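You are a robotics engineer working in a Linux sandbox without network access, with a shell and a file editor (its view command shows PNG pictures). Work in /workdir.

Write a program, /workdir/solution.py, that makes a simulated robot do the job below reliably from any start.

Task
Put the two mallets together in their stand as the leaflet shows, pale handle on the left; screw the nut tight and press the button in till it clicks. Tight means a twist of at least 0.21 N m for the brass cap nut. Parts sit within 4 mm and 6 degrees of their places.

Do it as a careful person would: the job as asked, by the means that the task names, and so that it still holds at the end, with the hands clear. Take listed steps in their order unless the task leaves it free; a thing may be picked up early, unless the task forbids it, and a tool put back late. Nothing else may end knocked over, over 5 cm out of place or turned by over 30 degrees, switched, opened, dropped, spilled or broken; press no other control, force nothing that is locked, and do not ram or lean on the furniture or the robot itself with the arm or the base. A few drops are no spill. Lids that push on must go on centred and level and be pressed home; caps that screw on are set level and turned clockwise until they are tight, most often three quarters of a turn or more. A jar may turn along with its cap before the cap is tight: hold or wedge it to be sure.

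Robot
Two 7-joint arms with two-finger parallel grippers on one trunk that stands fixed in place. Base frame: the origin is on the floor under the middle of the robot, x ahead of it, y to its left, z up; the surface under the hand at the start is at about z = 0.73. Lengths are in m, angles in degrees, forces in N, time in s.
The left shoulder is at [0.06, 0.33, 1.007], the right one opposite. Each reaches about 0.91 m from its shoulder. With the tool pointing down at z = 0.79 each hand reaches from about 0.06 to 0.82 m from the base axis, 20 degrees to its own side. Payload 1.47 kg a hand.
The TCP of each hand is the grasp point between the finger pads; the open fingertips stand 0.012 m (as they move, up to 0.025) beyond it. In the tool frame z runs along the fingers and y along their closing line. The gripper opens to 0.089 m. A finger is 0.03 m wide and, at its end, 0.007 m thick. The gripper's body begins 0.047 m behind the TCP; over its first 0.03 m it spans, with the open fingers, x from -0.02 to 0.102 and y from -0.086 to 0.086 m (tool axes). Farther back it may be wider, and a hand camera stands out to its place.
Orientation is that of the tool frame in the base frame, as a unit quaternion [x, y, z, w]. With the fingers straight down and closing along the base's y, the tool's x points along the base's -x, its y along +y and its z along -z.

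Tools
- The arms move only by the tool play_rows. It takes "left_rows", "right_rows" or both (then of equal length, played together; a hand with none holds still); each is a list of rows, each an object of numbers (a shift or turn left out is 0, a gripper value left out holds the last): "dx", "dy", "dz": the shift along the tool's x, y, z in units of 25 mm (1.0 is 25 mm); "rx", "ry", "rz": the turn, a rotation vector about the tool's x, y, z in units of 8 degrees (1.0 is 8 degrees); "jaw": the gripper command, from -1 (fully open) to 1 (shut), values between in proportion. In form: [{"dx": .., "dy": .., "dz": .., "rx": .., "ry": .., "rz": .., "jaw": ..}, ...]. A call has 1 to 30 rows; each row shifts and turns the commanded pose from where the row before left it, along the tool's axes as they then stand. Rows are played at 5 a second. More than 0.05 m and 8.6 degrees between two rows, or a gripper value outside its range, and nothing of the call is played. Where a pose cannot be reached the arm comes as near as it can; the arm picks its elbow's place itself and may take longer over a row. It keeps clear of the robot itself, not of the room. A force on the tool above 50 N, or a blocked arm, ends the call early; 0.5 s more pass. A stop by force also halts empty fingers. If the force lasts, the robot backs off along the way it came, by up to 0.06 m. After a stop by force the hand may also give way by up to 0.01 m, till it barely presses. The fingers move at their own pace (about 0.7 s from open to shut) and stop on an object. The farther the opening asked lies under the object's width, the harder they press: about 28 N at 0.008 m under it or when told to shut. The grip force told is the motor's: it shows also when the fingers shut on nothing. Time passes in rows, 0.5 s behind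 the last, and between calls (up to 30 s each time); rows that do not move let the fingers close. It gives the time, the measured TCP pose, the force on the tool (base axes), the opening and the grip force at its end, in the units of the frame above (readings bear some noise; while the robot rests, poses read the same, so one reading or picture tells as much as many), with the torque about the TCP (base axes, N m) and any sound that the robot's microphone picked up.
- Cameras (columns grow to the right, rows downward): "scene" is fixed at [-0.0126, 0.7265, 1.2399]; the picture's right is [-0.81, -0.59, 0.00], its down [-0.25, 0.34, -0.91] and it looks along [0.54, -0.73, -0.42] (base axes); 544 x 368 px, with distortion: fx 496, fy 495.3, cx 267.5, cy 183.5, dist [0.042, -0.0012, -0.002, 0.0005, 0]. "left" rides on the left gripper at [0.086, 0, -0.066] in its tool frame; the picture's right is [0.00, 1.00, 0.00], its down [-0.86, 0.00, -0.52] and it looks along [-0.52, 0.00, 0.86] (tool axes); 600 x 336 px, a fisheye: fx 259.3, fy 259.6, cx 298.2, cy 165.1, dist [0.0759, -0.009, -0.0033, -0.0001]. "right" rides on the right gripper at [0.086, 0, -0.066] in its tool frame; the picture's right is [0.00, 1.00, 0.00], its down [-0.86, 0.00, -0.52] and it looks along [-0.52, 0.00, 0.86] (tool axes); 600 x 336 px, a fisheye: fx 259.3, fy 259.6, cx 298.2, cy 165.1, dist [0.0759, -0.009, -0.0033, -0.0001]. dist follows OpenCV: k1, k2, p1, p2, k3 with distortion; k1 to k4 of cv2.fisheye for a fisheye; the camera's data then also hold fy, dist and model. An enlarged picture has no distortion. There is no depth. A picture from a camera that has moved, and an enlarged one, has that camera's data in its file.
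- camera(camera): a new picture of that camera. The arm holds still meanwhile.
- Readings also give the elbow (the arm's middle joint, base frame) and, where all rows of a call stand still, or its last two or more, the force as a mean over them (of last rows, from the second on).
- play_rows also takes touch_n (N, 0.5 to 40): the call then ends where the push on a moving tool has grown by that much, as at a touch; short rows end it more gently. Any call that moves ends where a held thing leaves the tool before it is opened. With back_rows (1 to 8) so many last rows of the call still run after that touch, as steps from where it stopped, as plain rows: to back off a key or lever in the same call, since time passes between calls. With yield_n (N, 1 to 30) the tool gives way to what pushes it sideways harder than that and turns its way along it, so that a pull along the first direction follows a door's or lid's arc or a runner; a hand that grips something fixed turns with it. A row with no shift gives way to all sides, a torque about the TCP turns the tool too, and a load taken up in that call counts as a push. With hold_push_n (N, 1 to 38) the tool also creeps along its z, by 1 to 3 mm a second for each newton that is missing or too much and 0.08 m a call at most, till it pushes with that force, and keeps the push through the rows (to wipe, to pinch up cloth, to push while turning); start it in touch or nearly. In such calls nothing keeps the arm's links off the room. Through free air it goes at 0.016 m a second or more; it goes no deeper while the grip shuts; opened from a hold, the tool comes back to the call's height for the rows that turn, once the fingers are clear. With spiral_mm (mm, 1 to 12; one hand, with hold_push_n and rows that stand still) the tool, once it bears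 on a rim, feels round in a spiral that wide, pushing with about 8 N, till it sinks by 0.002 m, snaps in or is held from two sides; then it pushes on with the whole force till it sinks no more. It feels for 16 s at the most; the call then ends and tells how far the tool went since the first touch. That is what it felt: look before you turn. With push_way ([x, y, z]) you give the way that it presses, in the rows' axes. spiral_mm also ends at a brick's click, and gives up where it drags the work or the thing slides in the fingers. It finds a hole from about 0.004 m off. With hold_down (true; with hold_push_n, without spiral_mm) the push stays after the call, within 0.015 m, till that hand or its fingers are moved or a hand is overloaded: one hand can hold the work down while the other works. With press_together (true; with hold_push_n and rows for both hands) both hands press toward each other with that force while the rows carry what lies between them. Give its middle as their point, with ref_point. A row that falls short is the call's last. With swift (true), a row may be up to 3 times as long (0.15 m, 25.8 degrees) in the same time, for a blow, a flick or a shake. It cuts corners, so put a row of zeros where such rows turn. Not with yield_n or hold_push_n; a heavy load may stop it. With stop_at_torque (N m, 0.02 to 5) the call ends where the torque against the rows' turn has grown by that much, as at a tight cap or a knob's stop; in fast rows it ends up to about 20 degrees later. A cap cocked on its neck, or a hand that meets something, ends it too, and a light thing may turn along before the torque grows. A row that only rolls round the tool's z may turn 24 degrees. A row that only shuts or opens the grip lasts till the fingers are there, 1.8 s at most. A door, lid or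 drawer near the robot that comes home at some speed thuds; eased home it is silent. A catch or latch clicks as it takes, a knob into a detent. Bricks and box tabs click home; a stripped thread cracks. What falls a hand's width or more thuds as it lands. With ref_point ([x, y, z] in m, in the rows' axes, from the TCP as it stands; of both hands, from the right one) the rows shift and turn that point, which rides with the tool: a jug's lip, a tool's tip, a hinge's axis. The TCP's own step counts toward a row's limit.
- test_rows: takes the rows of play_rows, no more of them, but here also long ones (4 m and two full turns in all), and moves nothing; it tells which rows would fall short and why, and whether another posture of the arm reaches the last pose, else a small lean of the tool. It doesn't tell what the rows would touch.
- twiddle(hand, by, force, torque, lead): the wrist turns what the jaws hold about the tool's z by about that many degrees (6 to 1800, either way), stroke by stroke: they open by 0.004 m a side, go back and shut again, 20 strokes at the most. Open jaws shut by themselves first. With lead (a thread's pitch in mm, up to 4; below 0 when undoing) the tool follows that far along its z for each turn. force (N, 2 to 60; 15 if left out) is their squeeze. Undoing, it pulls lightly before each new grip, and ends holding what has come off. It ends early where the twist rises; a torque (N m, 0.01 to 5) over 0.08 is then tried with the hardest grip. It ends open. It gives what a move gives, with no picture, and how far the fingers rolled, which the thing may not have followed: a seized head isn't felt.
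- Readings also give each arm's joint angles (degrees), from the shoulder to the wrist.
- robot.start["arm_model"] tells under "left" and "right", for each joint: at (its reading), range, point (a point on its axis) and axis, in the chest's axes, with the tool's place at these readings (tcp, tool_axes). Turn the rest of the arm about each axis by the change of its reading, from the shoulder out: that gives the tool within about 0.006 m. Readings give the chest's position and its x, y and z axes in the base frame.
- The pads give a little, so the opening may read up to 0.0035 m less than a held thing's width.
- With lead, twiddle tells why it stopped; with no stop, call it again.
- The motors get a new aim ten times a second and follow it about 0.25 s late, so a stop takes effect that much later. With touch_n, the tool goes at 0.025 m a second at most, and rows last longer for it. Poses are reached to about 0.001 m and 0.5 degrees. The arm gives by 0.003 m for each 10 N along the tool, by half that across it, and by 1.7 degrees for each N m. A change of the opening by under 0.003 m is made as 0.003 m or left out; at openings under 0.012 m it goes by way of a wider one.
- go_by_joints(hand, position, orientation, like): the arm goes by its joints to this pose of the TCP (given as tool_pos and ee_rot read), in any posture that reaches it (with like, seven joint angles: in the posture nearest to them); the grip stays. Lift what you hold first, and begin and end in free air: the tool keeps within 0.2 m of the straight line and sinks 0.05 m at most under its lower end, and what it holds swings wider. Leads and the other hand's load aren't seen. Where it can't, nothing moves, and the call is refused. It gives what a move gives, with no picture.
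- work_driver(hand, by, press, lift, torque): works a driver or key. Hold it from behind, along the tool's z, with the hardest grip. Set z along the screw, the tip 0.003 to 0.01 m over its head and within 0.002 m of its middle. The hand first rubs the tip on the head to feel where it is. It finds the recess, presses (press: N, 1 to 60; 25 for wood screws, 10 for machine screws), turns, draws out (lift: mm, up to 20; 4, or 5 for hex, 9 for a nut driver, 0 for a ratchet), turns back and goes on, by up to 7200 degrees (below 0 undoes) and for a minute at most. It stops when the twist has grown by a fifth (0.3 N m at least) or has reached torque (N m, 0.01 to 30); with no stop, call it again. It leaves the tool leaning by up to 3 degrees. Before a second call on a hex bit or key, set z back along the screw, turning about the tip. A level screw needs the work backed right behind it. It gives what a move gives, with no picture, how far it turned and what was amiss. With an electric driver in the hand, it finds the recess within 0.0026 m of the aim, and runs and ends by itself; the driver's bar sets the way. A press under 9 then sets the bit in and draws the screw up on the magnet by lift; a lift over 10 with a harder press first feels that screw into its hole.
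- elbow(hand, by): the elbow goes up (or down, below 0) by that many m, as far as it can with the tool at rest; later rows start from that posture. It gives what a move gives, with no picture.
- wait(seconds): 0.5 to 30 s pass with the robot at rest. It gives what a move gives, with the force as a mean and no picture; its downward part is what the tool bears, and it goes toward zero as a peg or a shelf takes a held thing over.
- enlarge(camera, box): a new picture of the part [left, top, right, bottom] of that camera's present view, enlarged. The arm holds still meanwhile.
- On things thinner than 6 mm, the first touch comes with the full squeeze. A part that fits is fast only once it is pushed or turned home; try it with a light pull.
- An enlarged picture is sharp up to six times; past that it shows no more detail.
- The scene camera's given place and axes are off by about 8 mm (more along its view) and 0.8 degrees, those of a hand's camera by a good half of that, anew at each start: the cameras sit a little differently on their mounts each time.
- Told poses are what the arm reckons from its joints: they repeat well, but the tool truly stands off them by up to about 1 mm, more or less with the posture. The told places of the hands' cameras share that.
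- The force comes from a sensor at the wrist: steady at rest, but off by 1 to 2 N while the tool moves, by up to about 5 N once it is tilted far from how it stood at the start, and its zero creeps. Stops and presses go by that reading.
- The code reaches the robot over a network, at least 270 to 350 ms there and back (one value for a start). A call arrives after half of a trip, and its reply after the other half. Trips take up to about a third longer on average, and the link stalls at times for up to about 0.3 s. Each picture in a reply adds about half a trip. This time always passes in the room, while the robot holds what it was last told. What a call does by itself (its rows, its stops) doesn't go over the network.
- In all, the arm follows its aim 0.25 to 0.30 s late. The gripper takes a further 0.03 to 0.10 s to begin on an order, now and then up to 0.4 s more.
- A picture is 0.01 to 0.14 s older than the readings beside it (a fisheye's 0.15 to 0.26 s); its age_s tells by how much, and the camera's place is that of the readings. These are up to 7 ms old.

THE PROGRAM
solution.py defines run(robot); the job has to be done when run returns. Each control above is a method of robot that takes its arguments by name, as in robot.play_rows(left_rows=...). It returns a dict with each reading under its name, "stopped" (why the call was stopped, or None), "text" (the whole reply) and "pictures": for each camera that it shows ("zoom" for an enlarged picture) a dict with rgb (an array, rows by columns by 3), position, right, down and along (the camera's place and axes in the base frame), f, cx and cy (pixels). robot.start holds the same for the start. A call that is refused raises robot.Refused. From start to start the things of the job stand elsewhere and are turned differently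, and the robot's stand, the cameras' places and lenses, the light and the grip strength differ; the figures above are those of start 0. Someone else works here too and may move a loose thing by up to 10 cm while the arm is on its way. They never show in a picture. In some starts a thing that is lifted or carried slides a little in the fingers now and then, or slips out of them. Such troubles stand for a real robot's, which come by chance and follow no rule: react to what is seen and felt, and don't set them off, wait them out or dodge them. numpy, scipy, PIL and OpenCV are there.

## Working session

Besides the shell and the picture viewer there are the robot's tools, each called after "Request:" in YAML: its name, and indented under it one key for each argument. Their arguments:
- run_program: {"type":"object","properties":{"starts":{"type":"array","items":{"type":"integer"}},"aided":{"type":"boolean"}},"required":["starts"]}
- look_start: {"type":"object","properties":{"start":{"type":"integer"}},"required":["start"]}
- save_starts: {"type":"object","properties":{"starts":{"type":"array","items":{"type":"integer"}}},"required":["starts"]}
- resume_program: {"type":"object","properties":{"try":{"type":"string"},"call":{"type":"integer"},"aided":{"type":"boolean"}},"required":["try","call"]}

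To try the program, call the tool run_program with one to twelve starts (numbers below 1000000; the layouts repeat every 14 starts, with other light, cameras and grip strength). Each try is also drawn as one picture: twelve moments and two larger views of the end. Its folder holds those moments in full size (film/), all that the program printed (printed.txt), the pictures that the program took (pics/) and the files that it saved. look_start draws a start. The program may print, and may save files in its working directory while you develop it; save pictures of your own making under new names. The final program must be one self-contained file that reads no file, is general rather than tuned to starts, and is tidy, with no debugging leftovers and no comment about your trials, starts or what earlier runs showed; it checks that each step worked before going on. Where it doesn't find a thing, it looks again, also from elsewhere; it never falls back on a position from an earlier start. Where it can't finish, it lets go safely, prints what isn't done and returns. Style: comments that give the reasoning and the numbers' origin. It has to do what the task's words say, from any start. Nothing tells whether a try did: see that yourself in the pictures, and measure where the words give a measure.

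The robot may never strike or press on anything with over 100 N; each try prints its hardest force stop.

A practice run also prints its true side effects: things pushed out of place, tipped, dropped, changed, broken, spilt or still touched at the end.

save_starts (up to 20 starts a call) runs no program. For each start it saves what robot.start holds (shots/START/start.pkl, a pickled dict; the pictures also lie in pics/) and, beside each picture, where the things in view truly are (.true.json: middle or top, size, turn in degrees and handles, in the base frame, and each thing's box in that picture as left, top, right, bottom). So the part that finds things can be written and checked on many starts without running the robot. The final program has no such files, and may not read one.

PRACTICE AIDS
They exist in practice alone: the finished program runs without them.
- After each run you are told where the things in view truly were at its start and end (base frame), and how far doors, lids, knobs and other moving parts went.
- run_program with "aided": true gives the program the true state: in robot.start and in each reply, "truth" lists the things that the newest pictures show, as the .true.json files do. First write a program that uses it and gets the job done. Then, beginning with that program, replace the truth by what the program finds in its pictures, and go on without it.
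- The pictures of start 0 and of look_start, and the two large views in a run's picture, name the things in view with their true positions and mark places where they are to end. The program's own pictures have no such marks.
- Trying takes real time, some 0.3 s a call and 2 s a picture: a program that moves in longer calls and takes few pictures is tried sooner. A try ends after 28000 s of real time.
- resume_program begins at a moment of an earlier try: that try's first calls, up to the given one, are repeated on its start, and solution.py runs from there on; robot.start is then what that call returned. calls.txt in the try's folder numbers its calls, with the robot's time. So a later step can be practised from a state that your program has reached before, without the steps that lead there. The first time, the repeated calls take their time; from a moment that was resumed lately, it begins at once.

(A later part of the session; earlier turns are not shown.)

```bash
cd /workdir; ls -la . dev runs; cat mk.sh pr.sh; cat dev/p10_geom.py dev/p20_models.py
```

```text
.:
total 5072
drwxr-xr-x  8 agent agent    4096 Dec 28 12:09 .
drwxr-xr-x 22 root  root     4096 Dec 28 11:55 ..
drwxr-xr-x  2 agent agent    4096 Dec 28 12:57 __pycache__
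drwxr-xr-x  3 agent agent    4096 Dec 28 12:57 dev
-rw-r--r--  1 agent agent   59602 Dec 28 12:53 m.png
-rw-r--r--  1 agent agent 5029610 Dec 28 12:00 m2.png
-rwxr-xr-x  1 agent agent     110 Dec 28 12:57 mk.sh
-rw-r--r--  1 agent agent     790 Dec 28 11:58 montage.py
drwxr-xr-x  2 agent agent    4096 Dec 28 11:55 pics
-rwxr-xr-x  1 agent agent     241 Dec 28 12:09 pr.sh
drwxr-xr-x 13 agent agent    4096 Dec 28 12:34 runs
drwxr-xr-x 30 agent agent    4096 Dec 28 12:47 shots
-rw-r--r--  1 agent agent   55609 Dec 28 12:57 solution.py
drwxr-xr-x  3 agent agent    4096 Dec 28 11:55 start0

dev:
total 212
drwxr-xr-x 3 agent agent  4096 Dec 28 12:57 .
drwxr-xr-x 8 agent agent  4096 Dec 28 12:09 ..
-rw-r--r-- 1 agent agent  1051 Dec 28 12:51 c1.py
-rw-r--r-- 1 agent agent  2826 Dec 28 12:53 c2.py
-rw-r--r-- 1 agent agent  3118 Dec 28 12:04 calib.py
-rw-r--r-- 1 agent agent   488 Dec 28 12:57 d_rec.py
-rw-r--r-- 1 agent agent  1530 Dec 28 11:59 e1.py
-rw-r--r-- 1 agent agent  3399 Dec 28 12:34 e10.py
-rw-r--r-- 1 agent agent   958 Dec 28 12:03 e2.py
-rw-r--r-- 1 agent agent  1139 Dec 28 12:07 e3.py
-rw-r--r-- 1 agent agent   814 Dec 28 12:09 e4.py
-rw-r--r-- 1 agent agent  1845 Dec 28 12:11 e5.py
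-rw-r--r-- 1 agent agent  2610 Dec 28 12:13 e6.py
-rw-r--r-- 1 agent agent  1733 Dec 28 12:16 e7.py
-rw-r--r-- 1 agent agent  1530 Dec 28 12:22 e8.py
-rw-r--r-- 1 agent agent  3966 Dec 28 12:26 e9.py
-rw-r--r-- 1 agent agent   959 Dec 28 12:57 f1.py
-rw-r--r-- 1 agent agent   535 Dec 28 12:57 fake.py
-rw-r--r-- 1 agent agent   939 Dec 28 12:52 g1.py
-rw-r--r-- 1 agent agent  1394 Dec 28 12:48 lay.py
-rw-r--r-- 1 agent agent   244 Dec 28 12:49 mount0.pkl
drwxr-xr-x 2 agent agent  4096 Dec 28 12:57 old
-rw-r--r-- 1 agent agent  8339 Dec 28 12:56 p10_geom.py
-rw-r--r-- 1 agent agent  4093 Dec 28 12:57 p20_models.py
-rw-r--r-- 1 agent agent 13913 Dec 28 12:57 p30_view.py
-rw-r--r-- 1 agent agent 15600 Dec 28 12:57 p40_arm.py
-rw-r--r-- 1 agent agent 11884 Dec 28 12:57 p50_bench.py
-rw-r--r-- 1 agent agent  1292 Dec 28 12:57 s1.py
-rw-r--r-- 1 agent agent  1344 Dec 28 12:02 t1.py
-rw-r--r-- 1 agent agent   423 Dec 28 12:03 t2.py
-rw-r--r-- 1 agent agent  1217 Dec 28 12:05 t3.py
-rw-r--r-- 1 agent agent   607 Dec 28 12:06 t4.py
-rw-r--r-- 1 agent agent  5717 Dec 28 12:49 t5.py
-rw-r--r-- 1 agent agent   896 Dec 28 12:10 t6.py
-rw-r--r-- 1 agent agent 17285 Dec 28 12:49 v.py
-rw-r--r-- 1 agent agent  9111 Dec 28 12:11 xlib.py

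runs:
total 52
drwxr-xr-x 13 agent agent 4096 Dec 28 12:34 .
drwxr-xr-x  8 agent agent 4096 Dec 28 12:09 ..
drwxr-xr-x  4 agent agent 4096 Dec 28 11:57 002_start0
drwxr-xr-x  4 agent agent 4096 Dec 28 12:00 003_start0
drwxr-xr-x  4 agent agent 4096 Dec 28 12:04 004_start0
drwxr-xr-x  4 agent agent 4096 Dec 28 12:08 005_start0
drwxr-xr-x  4 agent agent 4096 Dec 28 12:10 006_start0
drwxr-xr-x  4 agent agent 4096 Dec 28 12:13 007_start0
drwxr-xr-x  4 agent agent 4096 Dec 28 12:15 008_start0
drwxr-xr-x  4 agent agent 4096 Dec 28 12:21 009_start0
drwxr-xr-x  4 agent agent 4096 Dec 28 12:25 010_start0
drwxr-xr-x  4 agent agent 4096 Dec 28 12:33 011_start0
drwxr-xr-x  4 agent agent 4096 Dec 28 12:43 012_start0
#!/bin/bash
cd /workdir/dev; cat p[0-9][0-9]_*.py "$@" > ../solution.py; python3 -m py_compile ../solution.py
#!/bin/bash
d=$(ls -d /workdir/runs/${1:-}* | tail -1); sed -e 's/\(left\|right\) joints allow a turn about the tool.s z of: \[[^]]*\]//g' -e 's/; the commanded pose now lies on the row.s line, as far along as the tool got//' $d/printed.txt
import itertools

import cv2
import numpy as np
from scipy import ndimage
from scipy.optimize import least_squares
from scipy.sparse.csgraph import shortest_path
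from scipy.spatial import cKDTree
from scipy.spatial.transform import Rotation

# ---------------------------------------------------------------------------
# Geometry. A pose is a 4 x 4 matrix in the base frame; lengths are in metres.
# ---------------------------------------------------------------------------
MM = 0.001
X, Y, Z = np.eye(3)


def norm(v):
    return float(np.linalg.norm(v))


def unit(v):
    v = np.asarray(v, float)
    return v / np.maximum(np.linalg.norm(v, axis=-1, keepdims=True), 1e-12)


def turn(axis, degrees=1.0):
    """Pose that turns about `axis` by its length times `degrees`."""
    T = np.eye(4)
    T[:3, :3] = cv2.Rodrigues(np.radians(degrees) * np.asarray(axis, float))[0]
    return T


def shift(v):
    T = np.eye(4)
    T[:3, 3] = v
    return T


def inv(T):
    return np.linalg.inv(T)


def apply(T, points):
    """Points moved by a pose, or by each of a stack of poses."""
    return np.asarray(points, float) @ np.swapaxes(T[..., :3, :3], -1, -2) + (T[:3, 3] if T.ndim == 2 else T[:, None, :3, 3])


def nudge(v):
    """Pose from three shifts (mm) and three turns (degrees)."""
    return shift(np.asarray(v[:3]) * MM) @ turn(v[3:6])


def rotvec(T):
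    """The turn of a pose as a rotation vector in degrees."""
    return np.degrees(Rotation.from_matrix(T[:3, :3]).as_rotvec())


def angle(a, b):
    return float(np.degrees(np.arccos(np.clip(np.dot(unit(a), unit(b)), -1, 1))))


def heading(v):
    return float(np.degrees(np.arctan2(v[1], v[0])))


def wrap(degrees, period=360.0):
    return (degrees + period / 2) % period - period / 2


def align(a, b):
    """The smallest turn that takes direction a to direction b."""
    axis = np.cross(a, b)
    return turn(unit(axis) if norm(axis) > 1e-9 else X, angle(a, b))


def about(point, T):
    """The turn T made about `point` instead of the origin."""
    return shift(point) @ T @ shift(-np.asarray(point))


def blend(A, B, s):
    """The pose a share s of the way from A to B: straight, and turning evenly."""
    T = A @ turn(rotvec(inv(A) @ B), s)
    T[:3, 3] = A[:3, 3] + s * (B[:3, 3] - A[:3, 3])
    return T


# ---------------------------------------------------------------------------
# Shapes: boxes and turned bodies. They serve to predict edges in pictures and
# to keep the hands clear of things.
# ---------------------------------------------------------------------------
class Box:
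    def __init__(self, low, high, stuff=None, frame=np.eye(4)):
        low, high = np.array(low) * MM, np.array(high) * MM
        self.frame, self.half = frame @ shift((low + high) / 2), (high - low) / 2
        self.back, self.stuff, self.hole = inv(self.frame), stuff, False

    def distance(self, p):
        """Signed distance from points in the box's own frame; negative inside."""
        d = np.abs(p) - self.half
        return np.linalg.norm(np.maximum(d, 0), axis=-1) + np.minimum(d.max(-1), 0)

    def edges(self, eye, step):
        for i in range(3):
            j, k = (i + 1) % 3, (i + 2) % 3
            n = max(2, int(2 * self.half[i] / step))
            for a, b in ((1, 1), (1, -1), (-1, 1), (-1, -1)):
                if a * eye[j] > self.half[j] or b * eye[k] > self.half[k]:
                    p = np.zeros((n, 3))
                    p[:, i] = ((np.arange(n) + 0.5) / n * 2 - 1) * self.half[i]
                    p[:, j], p[:, k] = a * self.half[j], b * self.half[k]
                    yield p, np.tile(np.eye(3)[i], (n, 1))

    def skin(self, step):
        lines = [np.linspace(-h, h, int(np.ceil(2 * h / step)) + 1) for h in self.half]
        points = np.stack(np.meshgrid(*lines), -1).reshape(-1, 3)
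        return points[self.distance(points) > -1e-9]


class Turned:
    """A body of revolution about z, from (radius, height) pairs that run from foot to top."""

    def __init__(self, profile, stuff=None, frame=np.eye(4), hole=False):
        self.r, self.z = np.array(profile, float).T * MM
        self.frame, self.back, self.stuff, self.hole = frame, inv(frame), stuff, hole
        self.normals = unit(np.c_[np.diff(self.z), -np.diff(self.r)]) * (-1 if hole else 1)

    def distance(self, p):
        rim = self.r > 0
        side = np.hypot(p[..., 0], p[..., 1]) - np.interp(p[..., 2], self.z[rim], self.r[rim])
        end = np.maximum(self.z[0] - p[..., 2], p[..., 2] - self.z[-1])
        return np.hypot(np.maximum(side, 0), np.maximum(end, 0)) + np.minimum(np.maximum(side, end), 0)

    def edges(self, eye, step):
        rho, toward = np.hypot(eye[0], eye[1]) + 1e-9, np.arctan2(eye[1], eye[0])
        for i in range(1, len(self.r) - 1):
            # A circle shows where the profile has a corner, or where the surface turns out of sight.
            n = max(8, int(2 * np.pi * self.r[i] / step))
            phi = np.arange(n) * 2 * np.pi / n
            below, above = (m[0] * (rho * np.cos(phi - toward) - self.r[i]) + m[1] * (eye[2] - self.z[i]) > 0
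                            for m in self.normals[i - 1:i + 1])
            corner = self.normals[i - 1] @ self.normals[i] < np.cos(np.radians(35))
            phi = phi[self.hole | (below != above) | (corner & below)]
            c, s = np.cos(phi), np.sin(phi)
            yield np.c_[self.r[i] * c, self.r[i] * s, self.z[i] + 0 * c], np.c_[-s, c, 0 * c]
        for i, (out, up) in enumerate(self.normals):
            # The two lines along which the line of sight grazes a cone.
            cosine = (self.r[i] - up * (eye[2] - self.z[i]) / out) / rho if out > 0.05 else 2
            if abs(cosine) < 1:
                for phi in toward + np.array([-1, 1]) * np.arccos(cosine):
                    a, b = (np.array([self.r[k] * np.cos(phi), self.r[k] * np.sin(phi), self.z[k]])
                            for k in (i, i + 1))
                    n = max(1, round(norm(b - a) / step))
                    yield a + np.outer((np.arange(n) + 0.5) / n, b - a), np.tile(unit(b - a), (n, 1))

    def skin(self, step):
        run = np.r_[0, np.cumsum(np.hypot(np.diff(self.r), np.diff(self.z)))]
        corners = run[1:-1][(self.normals[1:] * self.normals[:-1]).sum(1) < np.cos(np.radians(35))]
        rings = []
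        for s in np.r_[np.arange(0, run[-1], step), corners, run[-1]]:
            r, z = np.interp(s, run, self.r), np.interp(s, run, self.z)
            phi = np.linspace(0, 2 * np.pi, 4 * int(np.pi * r / 2 / step + 1), endpoint=False)
            rings.append(np.c_[r * np.cos(phi), r * np.sin(phi), z + 0 * phi])
        return np.vstack(rings)


class Shape:
    """The union of some bodies, less those that are holes."""

    def __init__(self, *bodies):
        self.bodies = bodies
        self.hull = self.skin(8 * MM)
        self.middle = (self.hull.min(0) + self.hull.max(0)) / 2
        self.radius = np.linalg.norm(self.hull - self.middle, axis=1).max()

    def distance(self, points, holes=False):
        d = np.min([b.distance(apply(b.back, points)) for b in self.bodies if not b.hole], axis=0)
        for b in self.bodies:
            if b.hole and holes:
                d = np.maximum(d, -b.distance(apply(b.back, points)))
        return d

    def in_sight(self, points, eye):
        """Which points the shape does not hide from the eye itself."""
        along = np.geomspace(0.8 * MM, 2 * self.radius, 28)[:, None, None] * unit(eye - points)
        return self.distance(points + along, holes=True).min(0) > -0.15 * MM

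    def edges(self, eye, step):
        """Visible edge points about `step` apart, with their tangents."""
        found = [(apply(b.frame, p), t @ b.frame[:3, :3].T)
                 for b in self.bodies for p, t in b.edges(apply(b.back, eye), step)]
        points, tangents = (np.vstack(a) for a in zip(*found))
        keep = (np.abs(self.distance(points, holes=True)) < 0.3 * MM) & self.in_sight(points, eye)
        return points[keep], tangents[keep]

    def skin(self, step, stuff=None):
        """Points about `step` apart on the outside of all bodies, or of those made of `stuff`."""
        points = np.vstack([apply(b.frame, b.skin(step)) for b in self.bodies if not b.hole and stuff in (None, b.stuff)])
        return points[self.distance(points, holes=True) < 0.5 * MM]


# ---------------------------------------------------------------------------
# The kit and the hand. Sizes are in mm, measured in enlarged pictures.
# ---------------------------------------------------------------------------
TABLE = 0.73            # given height of the surface
HOLE_FLOOR, STAND_TOP, HOLE_SPACING = 8 * MM, 50 * MM, 120 * MM
BLOCK_TOP = 20 * MM
SHOULDER = 120 * MM     # of a handle, above its butt: the ferrule's seat


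def bore(radius, foot, top, chamfer, frame=np.eye(4)):
    """A hole from `foot` to `top`, with a chamfered mouth."""
    return Turned([(0, foot), (radius, foot), (radius, top - chamfer), (radius + chamfer, top),
                   (radius + chamfer, top + 1), (0, top + 1)], frame=frame, hole=True)


def handle(length, stuff):
    return Turned([(0, 0), (11, 0), (15.2, 2.1), (16, 5.6), (16, 48), (15.4, 60), (13.7, 72), (12.4, 82), (12.1, 89),
                   (12.6, 96), (13.9, 103.5), (16, 109.5), (16, 120), (11, 120), (11, length - 0.8),
                   (10.2, length), (0, length)], stuff)


def cheek(side):
    """One of the cross head's two round ends."""
    return Turned([(0, 19.8), (19, 19.8), (17.4, 23.5), (22.4, 32.5), (22.4, 49.2), (20.5, 53.1), (0, 53.1)],
                  "pale", shift(23 * MM * Z) @ turn(Y, 90 * side))


STAND = Shape(Box((-35, -105, 7.6), (35, 105, 50), "brown"), Box((-39.8, -129.7, 0), (39.8, 129.7, 7.6), "pale"),
              *[bore(16.5, 7.6, 50, 1.8, shift(side * HOLE_SPACING / 2 * Y)) for side in (1, -1)])
# The leaflet's origin is the middle of its lower edge; it leans back along x, on a strut.
LEAFLET = Shape(Box((0, -210, 0), (25, 210, 297), "card", turn(Y, 27)))
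LEAFLET_FOOT = Shape(Box((0, -210, 0), (2, 210, 50), "card", turn(Y, 27)))
BLOCK = Shape(Box((-95, -30, 0), (95, 30, 20), "pale"))
CRADLE = Shape(Box((-50, -59, 0), (50, 59, 22), "black"))
PALE_HANDLE = Shape(handle(208, "pale"), Turned([(0, 208), (3.9, 208), (3.9, 218), (0, 218)]))
BROWN_HANDLE = Shape(handle(180, "brown"), bore(5.2, 165, 180, 0.8))
FERRULE = Shape(Turned([(0, 0), (15.2, 0), (16, 0.8), (16, 13.2), (15.2, 14), (0, 14)], "brass"), bore(11.2, -1, 14, 1))
DARK_HEAD = Shape(Turned([(0, 0), (20.8, 0), (22.8, 3), (27.5, 68.4), (26.5, 73), (20, 74.3), (12, 75), (0, 75)], "dark"),
                  bore(11.2, -1, 75, 0.8))
CROSS_HEAD = Shape(Box((-19.8, -23, 0), (19.8, 23, 46), "pale"), cheek(1), cheek(-1), bore(11.2, -1, 46, 0.8))
NUT = Shape(Turned([(0, 0), (15, 0), (15, 10.5), (12.7, 12.3), (10.5, 13.9), (7.5, 15.5), (3.7, 16.7), (0, 17.1)], "brass"))
BUTTON = Shape(Turned([(0, 0), (4.9, 0), (4.9, 13), (13.9, 13), (13.9, 21.3), (13.2, 22.8), (11.4, 24), (6.9, 24.7), (0, 25)],
                      "dark"))

FULL_GAP = 0.089
PAD = 16 * MM           # half the width of a finger


def fingertip(gap):
    """How far the tips stand beyond the TCP: they swing on 54.6 mm links, farthest out at a gap of 17 mm."""
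    return 25.5 * MM - 54.6 * MM + np.sqrt((54.6 * MM) ** 2 - (gap / 2 - 8.5 * MM) ** 2)


def finger_bodies(gap):
    """Each finger's tip, its pad and its three links, in the tool frame."""
    h, tip = gap / 2 / MM, fingertip(gap) / MM
    knuckle, elbow = np.array([0, h + 9, tip - 44]), np.array([0, 45 + 0.74 * h, -38 - 0.93 * h])
    links = ((knuckle, elbow, 16), (elbow, np.array([0, 35, -85]), 8), (knuckle, np.array([0, 15, -66]), 14))
    bodies = []
    for side in (np.eye(4), turn(Z, 180)):
        bodies += [Box((-16, h, tip - 9), (16, h + 7, tip), frame=side),
                   Box((-16, h, tip - 46), (16, h + 14, tip - 9), frame=side)]
        bodies += [Box((-width, -8, -5), (width, 8, norm(b - a) + 5), frame=side @ shift(a * MM) @ align(Z, b - a))
                   for a, b, width in links]
    return bodies


def palm_bodies():
    """The gripper's body, its flange, its plug box, the hand camera and the camera's bracket."""
    return [Box((-22, -50, -100), (22, 50, -46)), Box((-38, -50, -185), (38, 50, -100)),
            Box((-58, -20, -120), (-22, 20, -82)), Box((74, -18, -102), (110, 18, -66)),
            Box((30, -12, -135), (92, 12, -95))]
```

```bash
cd /workdir; cat dev/p30_view.py
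```

```text
# ---------------------------------------------------------------------------
# Pictures
# ---------------------------------------------------------------------------
# Colours as (log red/green, log blue/green), less the table's, which cancels a camera's cast. Light and
# shade spread each material along a line; given are its ends, its width, and the range of the
# brightness (log, against the picture's mean). All are read off pictures of the kit.
COLOURS = {
    "table": ((0.00, 0.00), (0.02, -0.02), 0.04, (-9, 9)),
    "card": ((0.20, 0.06), (0.24, 0.02), 0.035, (-0.3, 9)),
    "black": ((0.20, 0.07), (0.26, 0.02), 0.045, (-9, -0.5)),
    "dark": ((0.34, 0.03), (0.51, -0.20), 0.04, (-9, 0.4)),
    "brown": ((0.61, -0.24), (0.70, -0.48), 0.045, (-9, 9)),
    "pale": ((0.26, -0.13), (0.37, -0.28), 0.045, (-1.0, 9)),
    "brass": ((0.27, -0.42), (0.57, -1.15), 0.08, (-9, 9)),
}


def blocked(points, eye, shape, pose, margin):
    """Which lines of sight from the points to the eye pass closer to the shape than `margin`."""
    points, eye = apply(inv(pose), points), apply(inv(pose), eye)
    way, length = unit(eye - points), np.linalg.norm(eye - points, axis=1)
    nearest = np.clip(((shape.middle - points) * way).sum(1), 0, length)
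    run, end = np.maximum(nearest - shape.radius, 0), np.minimum(nearest + shape.radius, length)
    going = np.linalg.norm(points + nearest[:, None] * way - shape.middle, axis=1) < shape.radius + margin
    hit = np.zeros(len(points), bool)
    while going.any():
        # Each step is as long as the free room around the last point, so nothing is jumped over.
        room = shape.distance(points[going] + run[going, None] * way[going], holes=True) - margin
        hit[going] = room < 0
        run[going] += np.maximum(room, 2 * MM)
        going &= ~hit & (run < end)
    return hit


class Lens:
    def __init__(self, picture):
        self.f = np.array([picture["f"], picture.get("fy", picture["f"])])
        self.centre, self.size = np.array([picture["cx"], picture["cy"]]), np.array(picture["rgb"].shape[1::-1])
        self.dist = picture["dist"] if picture.get("model") == "fisheye" else None

    def project(self, q):
        """Pixels of points given in the camera's axes."""
        if self.dist is None:
            return q[..., :2] / np.maximum(q[..., 2:], 1e-3) * self.f + self.centre
        r = np.hypot(q[..., 0], q[..., 1]) + 1e-12
        t = np.minimum(np.arctan2(r, q[..., 2]), 1.5)
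        return q[..., :2] * (t * np.polyval([*self.dist[::-1], 1], t * t) / r)[..., None] * self.f + self.centre


class Camera:
    """A hand's camera. `seat` is its told pose on the tool; `mount` and `table_hue` are learnt."""

    def __init__(self, picture, tool):
        self.lens, self.seat = Lens(picture), inv(tool) @ told_pose(picture)
        self.mount, self.table_hue = np.eye(4), None


class View:
    """A picture, its camera, and the hand that was in front of that camera."""

    def __init__(self, picture, camera, tool, gap):
        self.camera, self.tool, self.hand = camera, tool, Shape(*finger_bodies(gap), palm_bodies()[0])
        self.lens, self.told = Lens(picture), told_pose(picture)
        self.smooth = cv2.GaussianBlur(np.asarray(picture["rgb"], np.float32), (0, 0), 0.8)
        # A fisheye leaves the corners black.
        self.lit = cv2.erode((self.smooth.max(2) > (-1 if self.lens.dist is None else 9)).astype(np.float32), np.ones((3, 3)))
        self.likeness = {}
        self.take_mount()

    def take_mount(self):
        """Place the camera by its mount as known now, and mark the pixels that the hand leaves free."""
        self.pose = self.told @ self.camera.mount
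        self.back, self.eye = inv(self.pose), self.pose[:3, 3]
        self.free = self.lit.copy()
        for body in self.hand.bodies:
            self.paint_out(self.free, apply(self.tool @ body.frame, body.skin(15 * MM)))

    def paint_out(self, mask, points):
        """Clear the part of `mask` that the points span."""
        points = points[apply(self.back, points)[:, 2] > 0.02]
        if len(points) > 3:
            outline = cv2.convexHull(np.clip(self.project(points), -5000, 5000).astype(np.int32))
            cv2.fillConvexPoly(mask, outline, 0)
            cv2.polylines(mask, [outline], True, 0, 7)

    def scale(self, point):
        """Pixels per metre at that point."""
        return self.lens.f[0] / norm(point - self.eye)

    def project(self, points):
        return self.lens.project(apply(self.back, points))

    def sample(self, image, pixels):
        """Values of `image` at any array of pixels; zero outside the picture."""
        flat = pixels.reshape(-1, 2).astype(np.float32)
        padded = np.vstack([flat, np.zeros((512 - len(flat) % 512, 2), np.float32)]).reshape(-1, 512, 2)
        values = cv2.remap(image, padded, None, cv2.INTER_LINEAR)
        return values.reshape((-1,) + image.shape[2:])[:len(flat)].reshape(pixels.shape[:-1] + image.shape[2:])

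    def sees(self, points, others):
        """Which points lie in the picture, hidden neither by the hand nor by the other things."""
        seen = self.sample(self.lit, self.project(points)) > 0.99
        for shape, pose, margin in [(self.hand, self.tool, 0.8 * MM)] + [(t.shape, t.pose, -0.3 * MM) for t in others]:
            seen[seen] = ~blocked(points[seen], self.eye, shape, pose, margin)
        return seen

    def hue(self):
        """Log red/green and log blue/green of each pixel; the added 4 calms the grain of dark pixels."""
        log = np.log(self.smooth + 4)
        return log[..., [0, 2]] - log[..., [1]]

    def made_of(self, stuff):
        """For each pixel, how likely it shows that material."""
        if not self.likeness:
            hue, level = self.hue() - self.camera.table_hue, self.smooth.mean(2) + 4
            bright = np.log(level / level[self.free > 0].mean())
            for name, (a, b, width, (darkest, brightest)) in COLOURS.items():
                line = np.subtract(b, a)
                along = np.clip((hue - a) @ line / (line @ line), 0, 1)
                off = (((hue - a - along[..., None] * line) / width) ** 2).sum(2)
                off += ((bright - np.clip(bright, darkest, brightest)) / 0.2) ** 2
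                self.likeness[name] = np.exp(-0.5 * off).astype(np.float32)
            # A pixel 2.5 widths off every line is likelier something else.
            total = sum(self.likeness.values()) + np.exp(-0.5 * 2.5 ** 2).astype(np.float32)
            self.likeness = {name: p / total for name, p in self.likeness.items()}
        return self.likeness[stuff]


def told_pose(picture):
    T = shift(picture["position"])
    T[:3, :3] = Rotation.from_matrix(np.array([picture["right"], picture["down"], picture["along"]], float).T).as_matrix()
    return T


def grid(middle, half, step):
    """A level grid of points about `middle`, x along the first axis."""
    xs, ys = (np.arange(-int(h / step), int(h / step) + 1) * step for h in np.broadcast_to(half, 2))
    return middle + xs[:, None, None] * X + ys[None, :, None] * Y


def search(views, shape, pose, half, turns, count=1):
    """Slide the shape's silhouette over the views, up to `half` from `pose` and turned by each of `turns`.

    A place scores by how much more of the shape's colour lies inside the silhouette than in a band around
    it. Returns the `count` best places as (score, pose)."""
    stuff, middle = shape.bodies[0].stuff, apply(pose, shape.middle)
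    step = float(np.clip(shape.radius / 16, 1.2 * MM, 3 * MM))
    if np.max(half) > 0.1:
        step *= 1.6
    skin, band = shape.skin(step, stuff), int(round((4 * MM + shape.radius / 30) / step))
    pad = int(1.4 * shape.radius / step) + band
    cells = grid(middle, np.add(half, pad * step), step)
    layers = []
    for view in views:
        pixels = view.project(cells)
        free = view.sample(view.free, pixels)
        if free.any():
            # The silhouette is drawn for the spot of the searched area that lies nearest under the camera.
            spot = middle + np.r_[np.clip((view.eye - middle)[:2], np.negative(half), half), 0]
            layers.append((np.dstack([free * view.sample(view.made_of(stuff), pixels), free]), view.eye - spot))
    best, best_turn = np.zeros(cells.shape[:2]), np.zeros(cells.shape[:2])
    for degrees in turns if layers else ():
        points = apply(turn(Z, degrees), apply(pose, skin) - middle)
        inside = around = 0
        for layer, eye in layers:
            flat = eye[:2] + (points[:, :2] - eye[:2]) * (eye[2] / np.maximum(eye[2] - points[:, 2:], 0.02))
            body = np.zeros((2 * pad + 1, 2 * pad + 1), np.float32)
            body[tuple(np.clip(np.round(flat / step).astype(int) + pad, 0, 2 * pad).T)] = 1
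            body = cv2.morphologyEx(body, cv2.MORPH_CLOSE, np.ones((2, 2)))
            rim = cv2.dilate(body, cv2.getStructuringElement(cv2.MORPH_ELLIPSE, (2 * band + 1,) * 2)) - body
            inside = inside + cv2.filter2D(layer, -1, body / body.sum(), borderType=cv2.BORDER_CONSTANT)
            around = around + cv2.filter2D(layer, -1, rim / rim.sum(), borderType=cv2.BORDER_CONSTANT)
        # A silhouette that is mostly out of sight cannot score fully.
        score = inside[..., 0] / np.maximum(inside[..., 1], 0.7) - around[..., 0] / np.maximum(around[..., 1], 0.3)
        best_turn[score > best] = degrees
        best = np.maximum(best, score)
    best, best_turn, cells = (a[pad:-pad, pad:-pad] for a in (best, best_turn, cells))
    found = []
    for _ in range(count):
        i = np.unravel_index(best.argmax(), best.shape)
        found.append((best[i], shift(cells[i]) @ turn(Z, best_turn[i]) @ shift(-middle) @ pose))
        best[np.linalg.norm(cells - cells[i], axis=2) < 25 * MM] = 0
    return found


class Outline:
    """The edges that a shape should show in one view, and the picture's edges across them."""

    def __init__(self, view, shape, pose, reach, others):
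        self.view = view
        scale = view.scale(apply(pose, shape.middle))
        points, tangents = shape.edges(apply(inv(pose), view.eye), max(3 / scale, shape.radius / 45))
        pixels = view.project(apply(pose, points))
        along = unit(view.project(apply(pose, points + 1e-4 * tangents)) - pixels)
        seen = view.sees(apply(pose, points), others)
        self.points, self.pixels, along = points[seen], pixels[seen], along[seen]
        self.across = along[:, ::-1] * [1, -1]
        self.scale, half = scale, int(reach * scale) + 4
        self.steps = np.arange(-half + 1, half)
        if not len(self.points):
            self.strength = self.found = np.zeros((0, len(self.steps)))
            return
        line = self.pixels[:, None] + np.arange(-half, half + 1)[:, None] * self.across[:, None]
        colour = np.mean([view.sample(view.smooth, line + k * along[:, None]) for k in (-1.5, 0, 1.5)], axis=0)
        change = colour[:, 2:] - colour[:, :-2]
        # A change of hue counts double: grain and shade change only the brightness.
        level = cv2.blur(colour, (7, 1))[:, 1:-1] + 12
        shade = (change * level).sum(2, keepdims=True) / (level * level).sum(2, keepdims=True)
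        hue = np.linalg.norm(change - shade * level, axis=2) / np.linalg.norm(level, axis=2)
        slope = np.hypot(shade[..., 0], 2.5 * hue)
        free = view.sample(view.lit, line) > 0.99
        raw = np.linalg.norm(change, axis=2)
        left, right = np.roll(raw, 1, 1), np.roll(raw, -1, 1)
        peak = (raw > left) & (raw >= right) & free[:, 2:] & free[:, :-2]
        peak[:, [0, -1]] = False
        self.found = self.steps + 0.5 * (left - right) / np.minimum(left + right - 2 * raw, -1e-6) * peak
        # Saturating, so that one glaring edge does not outvote the many ordinary ones.
        self.strength = peak * slope ** 2 / (slope ** 2 + 0.12 ** 2)

    def offsets(self, pose):
        """How far (pixels) each model edge lies across from where it was sampled."""
        return ((self.view.project(apply(pose, self.points)) - self.pixels) * self.across).sum(1)

    def match(self, offsets, width):
        """The likeliest picture edge for each model edge, and its weight."""
        weight = self.strength * np.exp(-0.5 * ((self.found - offsets[:, None]) / width) ** 2)
        best = weight.argmax(1)
        rows = np.arange(len(best))
        return self.found[rows, best], weight[rows, best]


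def fit(views, shape, place, spread, reach, others=(), start=None):
    """Fit place(v), the shape's pose (or one for each view), to edges up to `reach` off; v has the prior
    deviations `spread`. Returns v and the share of the shape's visible edges that the pictures confirm."""
    def poses(v):
        return np.broadcast_to(place(v), (len(views), 4, 4))

    spread = np.array(spread, float)
    v = np.zeros(len(spread)) if start is None else np.array(start, float)
    for width in (reach, reach / 2.5, 0):
        outlines = {i: Outline(view, shape, T, 2 * width, others) for i, (view, T) in enumerate(zip(views, poses(v)))}
        outlines = {i: o for i, o in outlines.items() if len(o.points) > 12}
        if not outlines:
            return v, 0.0
        for narrow in (1, 0.8, 0.6, 0.5, 0.4):
            pose, nudged = poses(v), [poses(v + d) for d in np.diag(spread * 1e-3)]
            A, b = np.eye(len(v)), -v / spread
            for i, o in outlines.items():
                now = o.offsets(pose[i])
                J = np.array([o.offsets(T[i]) - now for T in nudged]).T * 1e3
                found, weight = o.match(now, max(1.2, width * narrow * o.scale))
                A, b = A + J.T @ (weight[:, None] * J), b + J.T @ (weight * (found - now))
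            v = v + np.linalg.solve(A, b) * spread
    pose = poses(v)
    support = [o.match(o.offsets(pose[i]), max(1.2, 0.35 * MM * o.scale))[1] for i, o in outlines.items()]
    return v, float(np.concatenate(support).mean())
```

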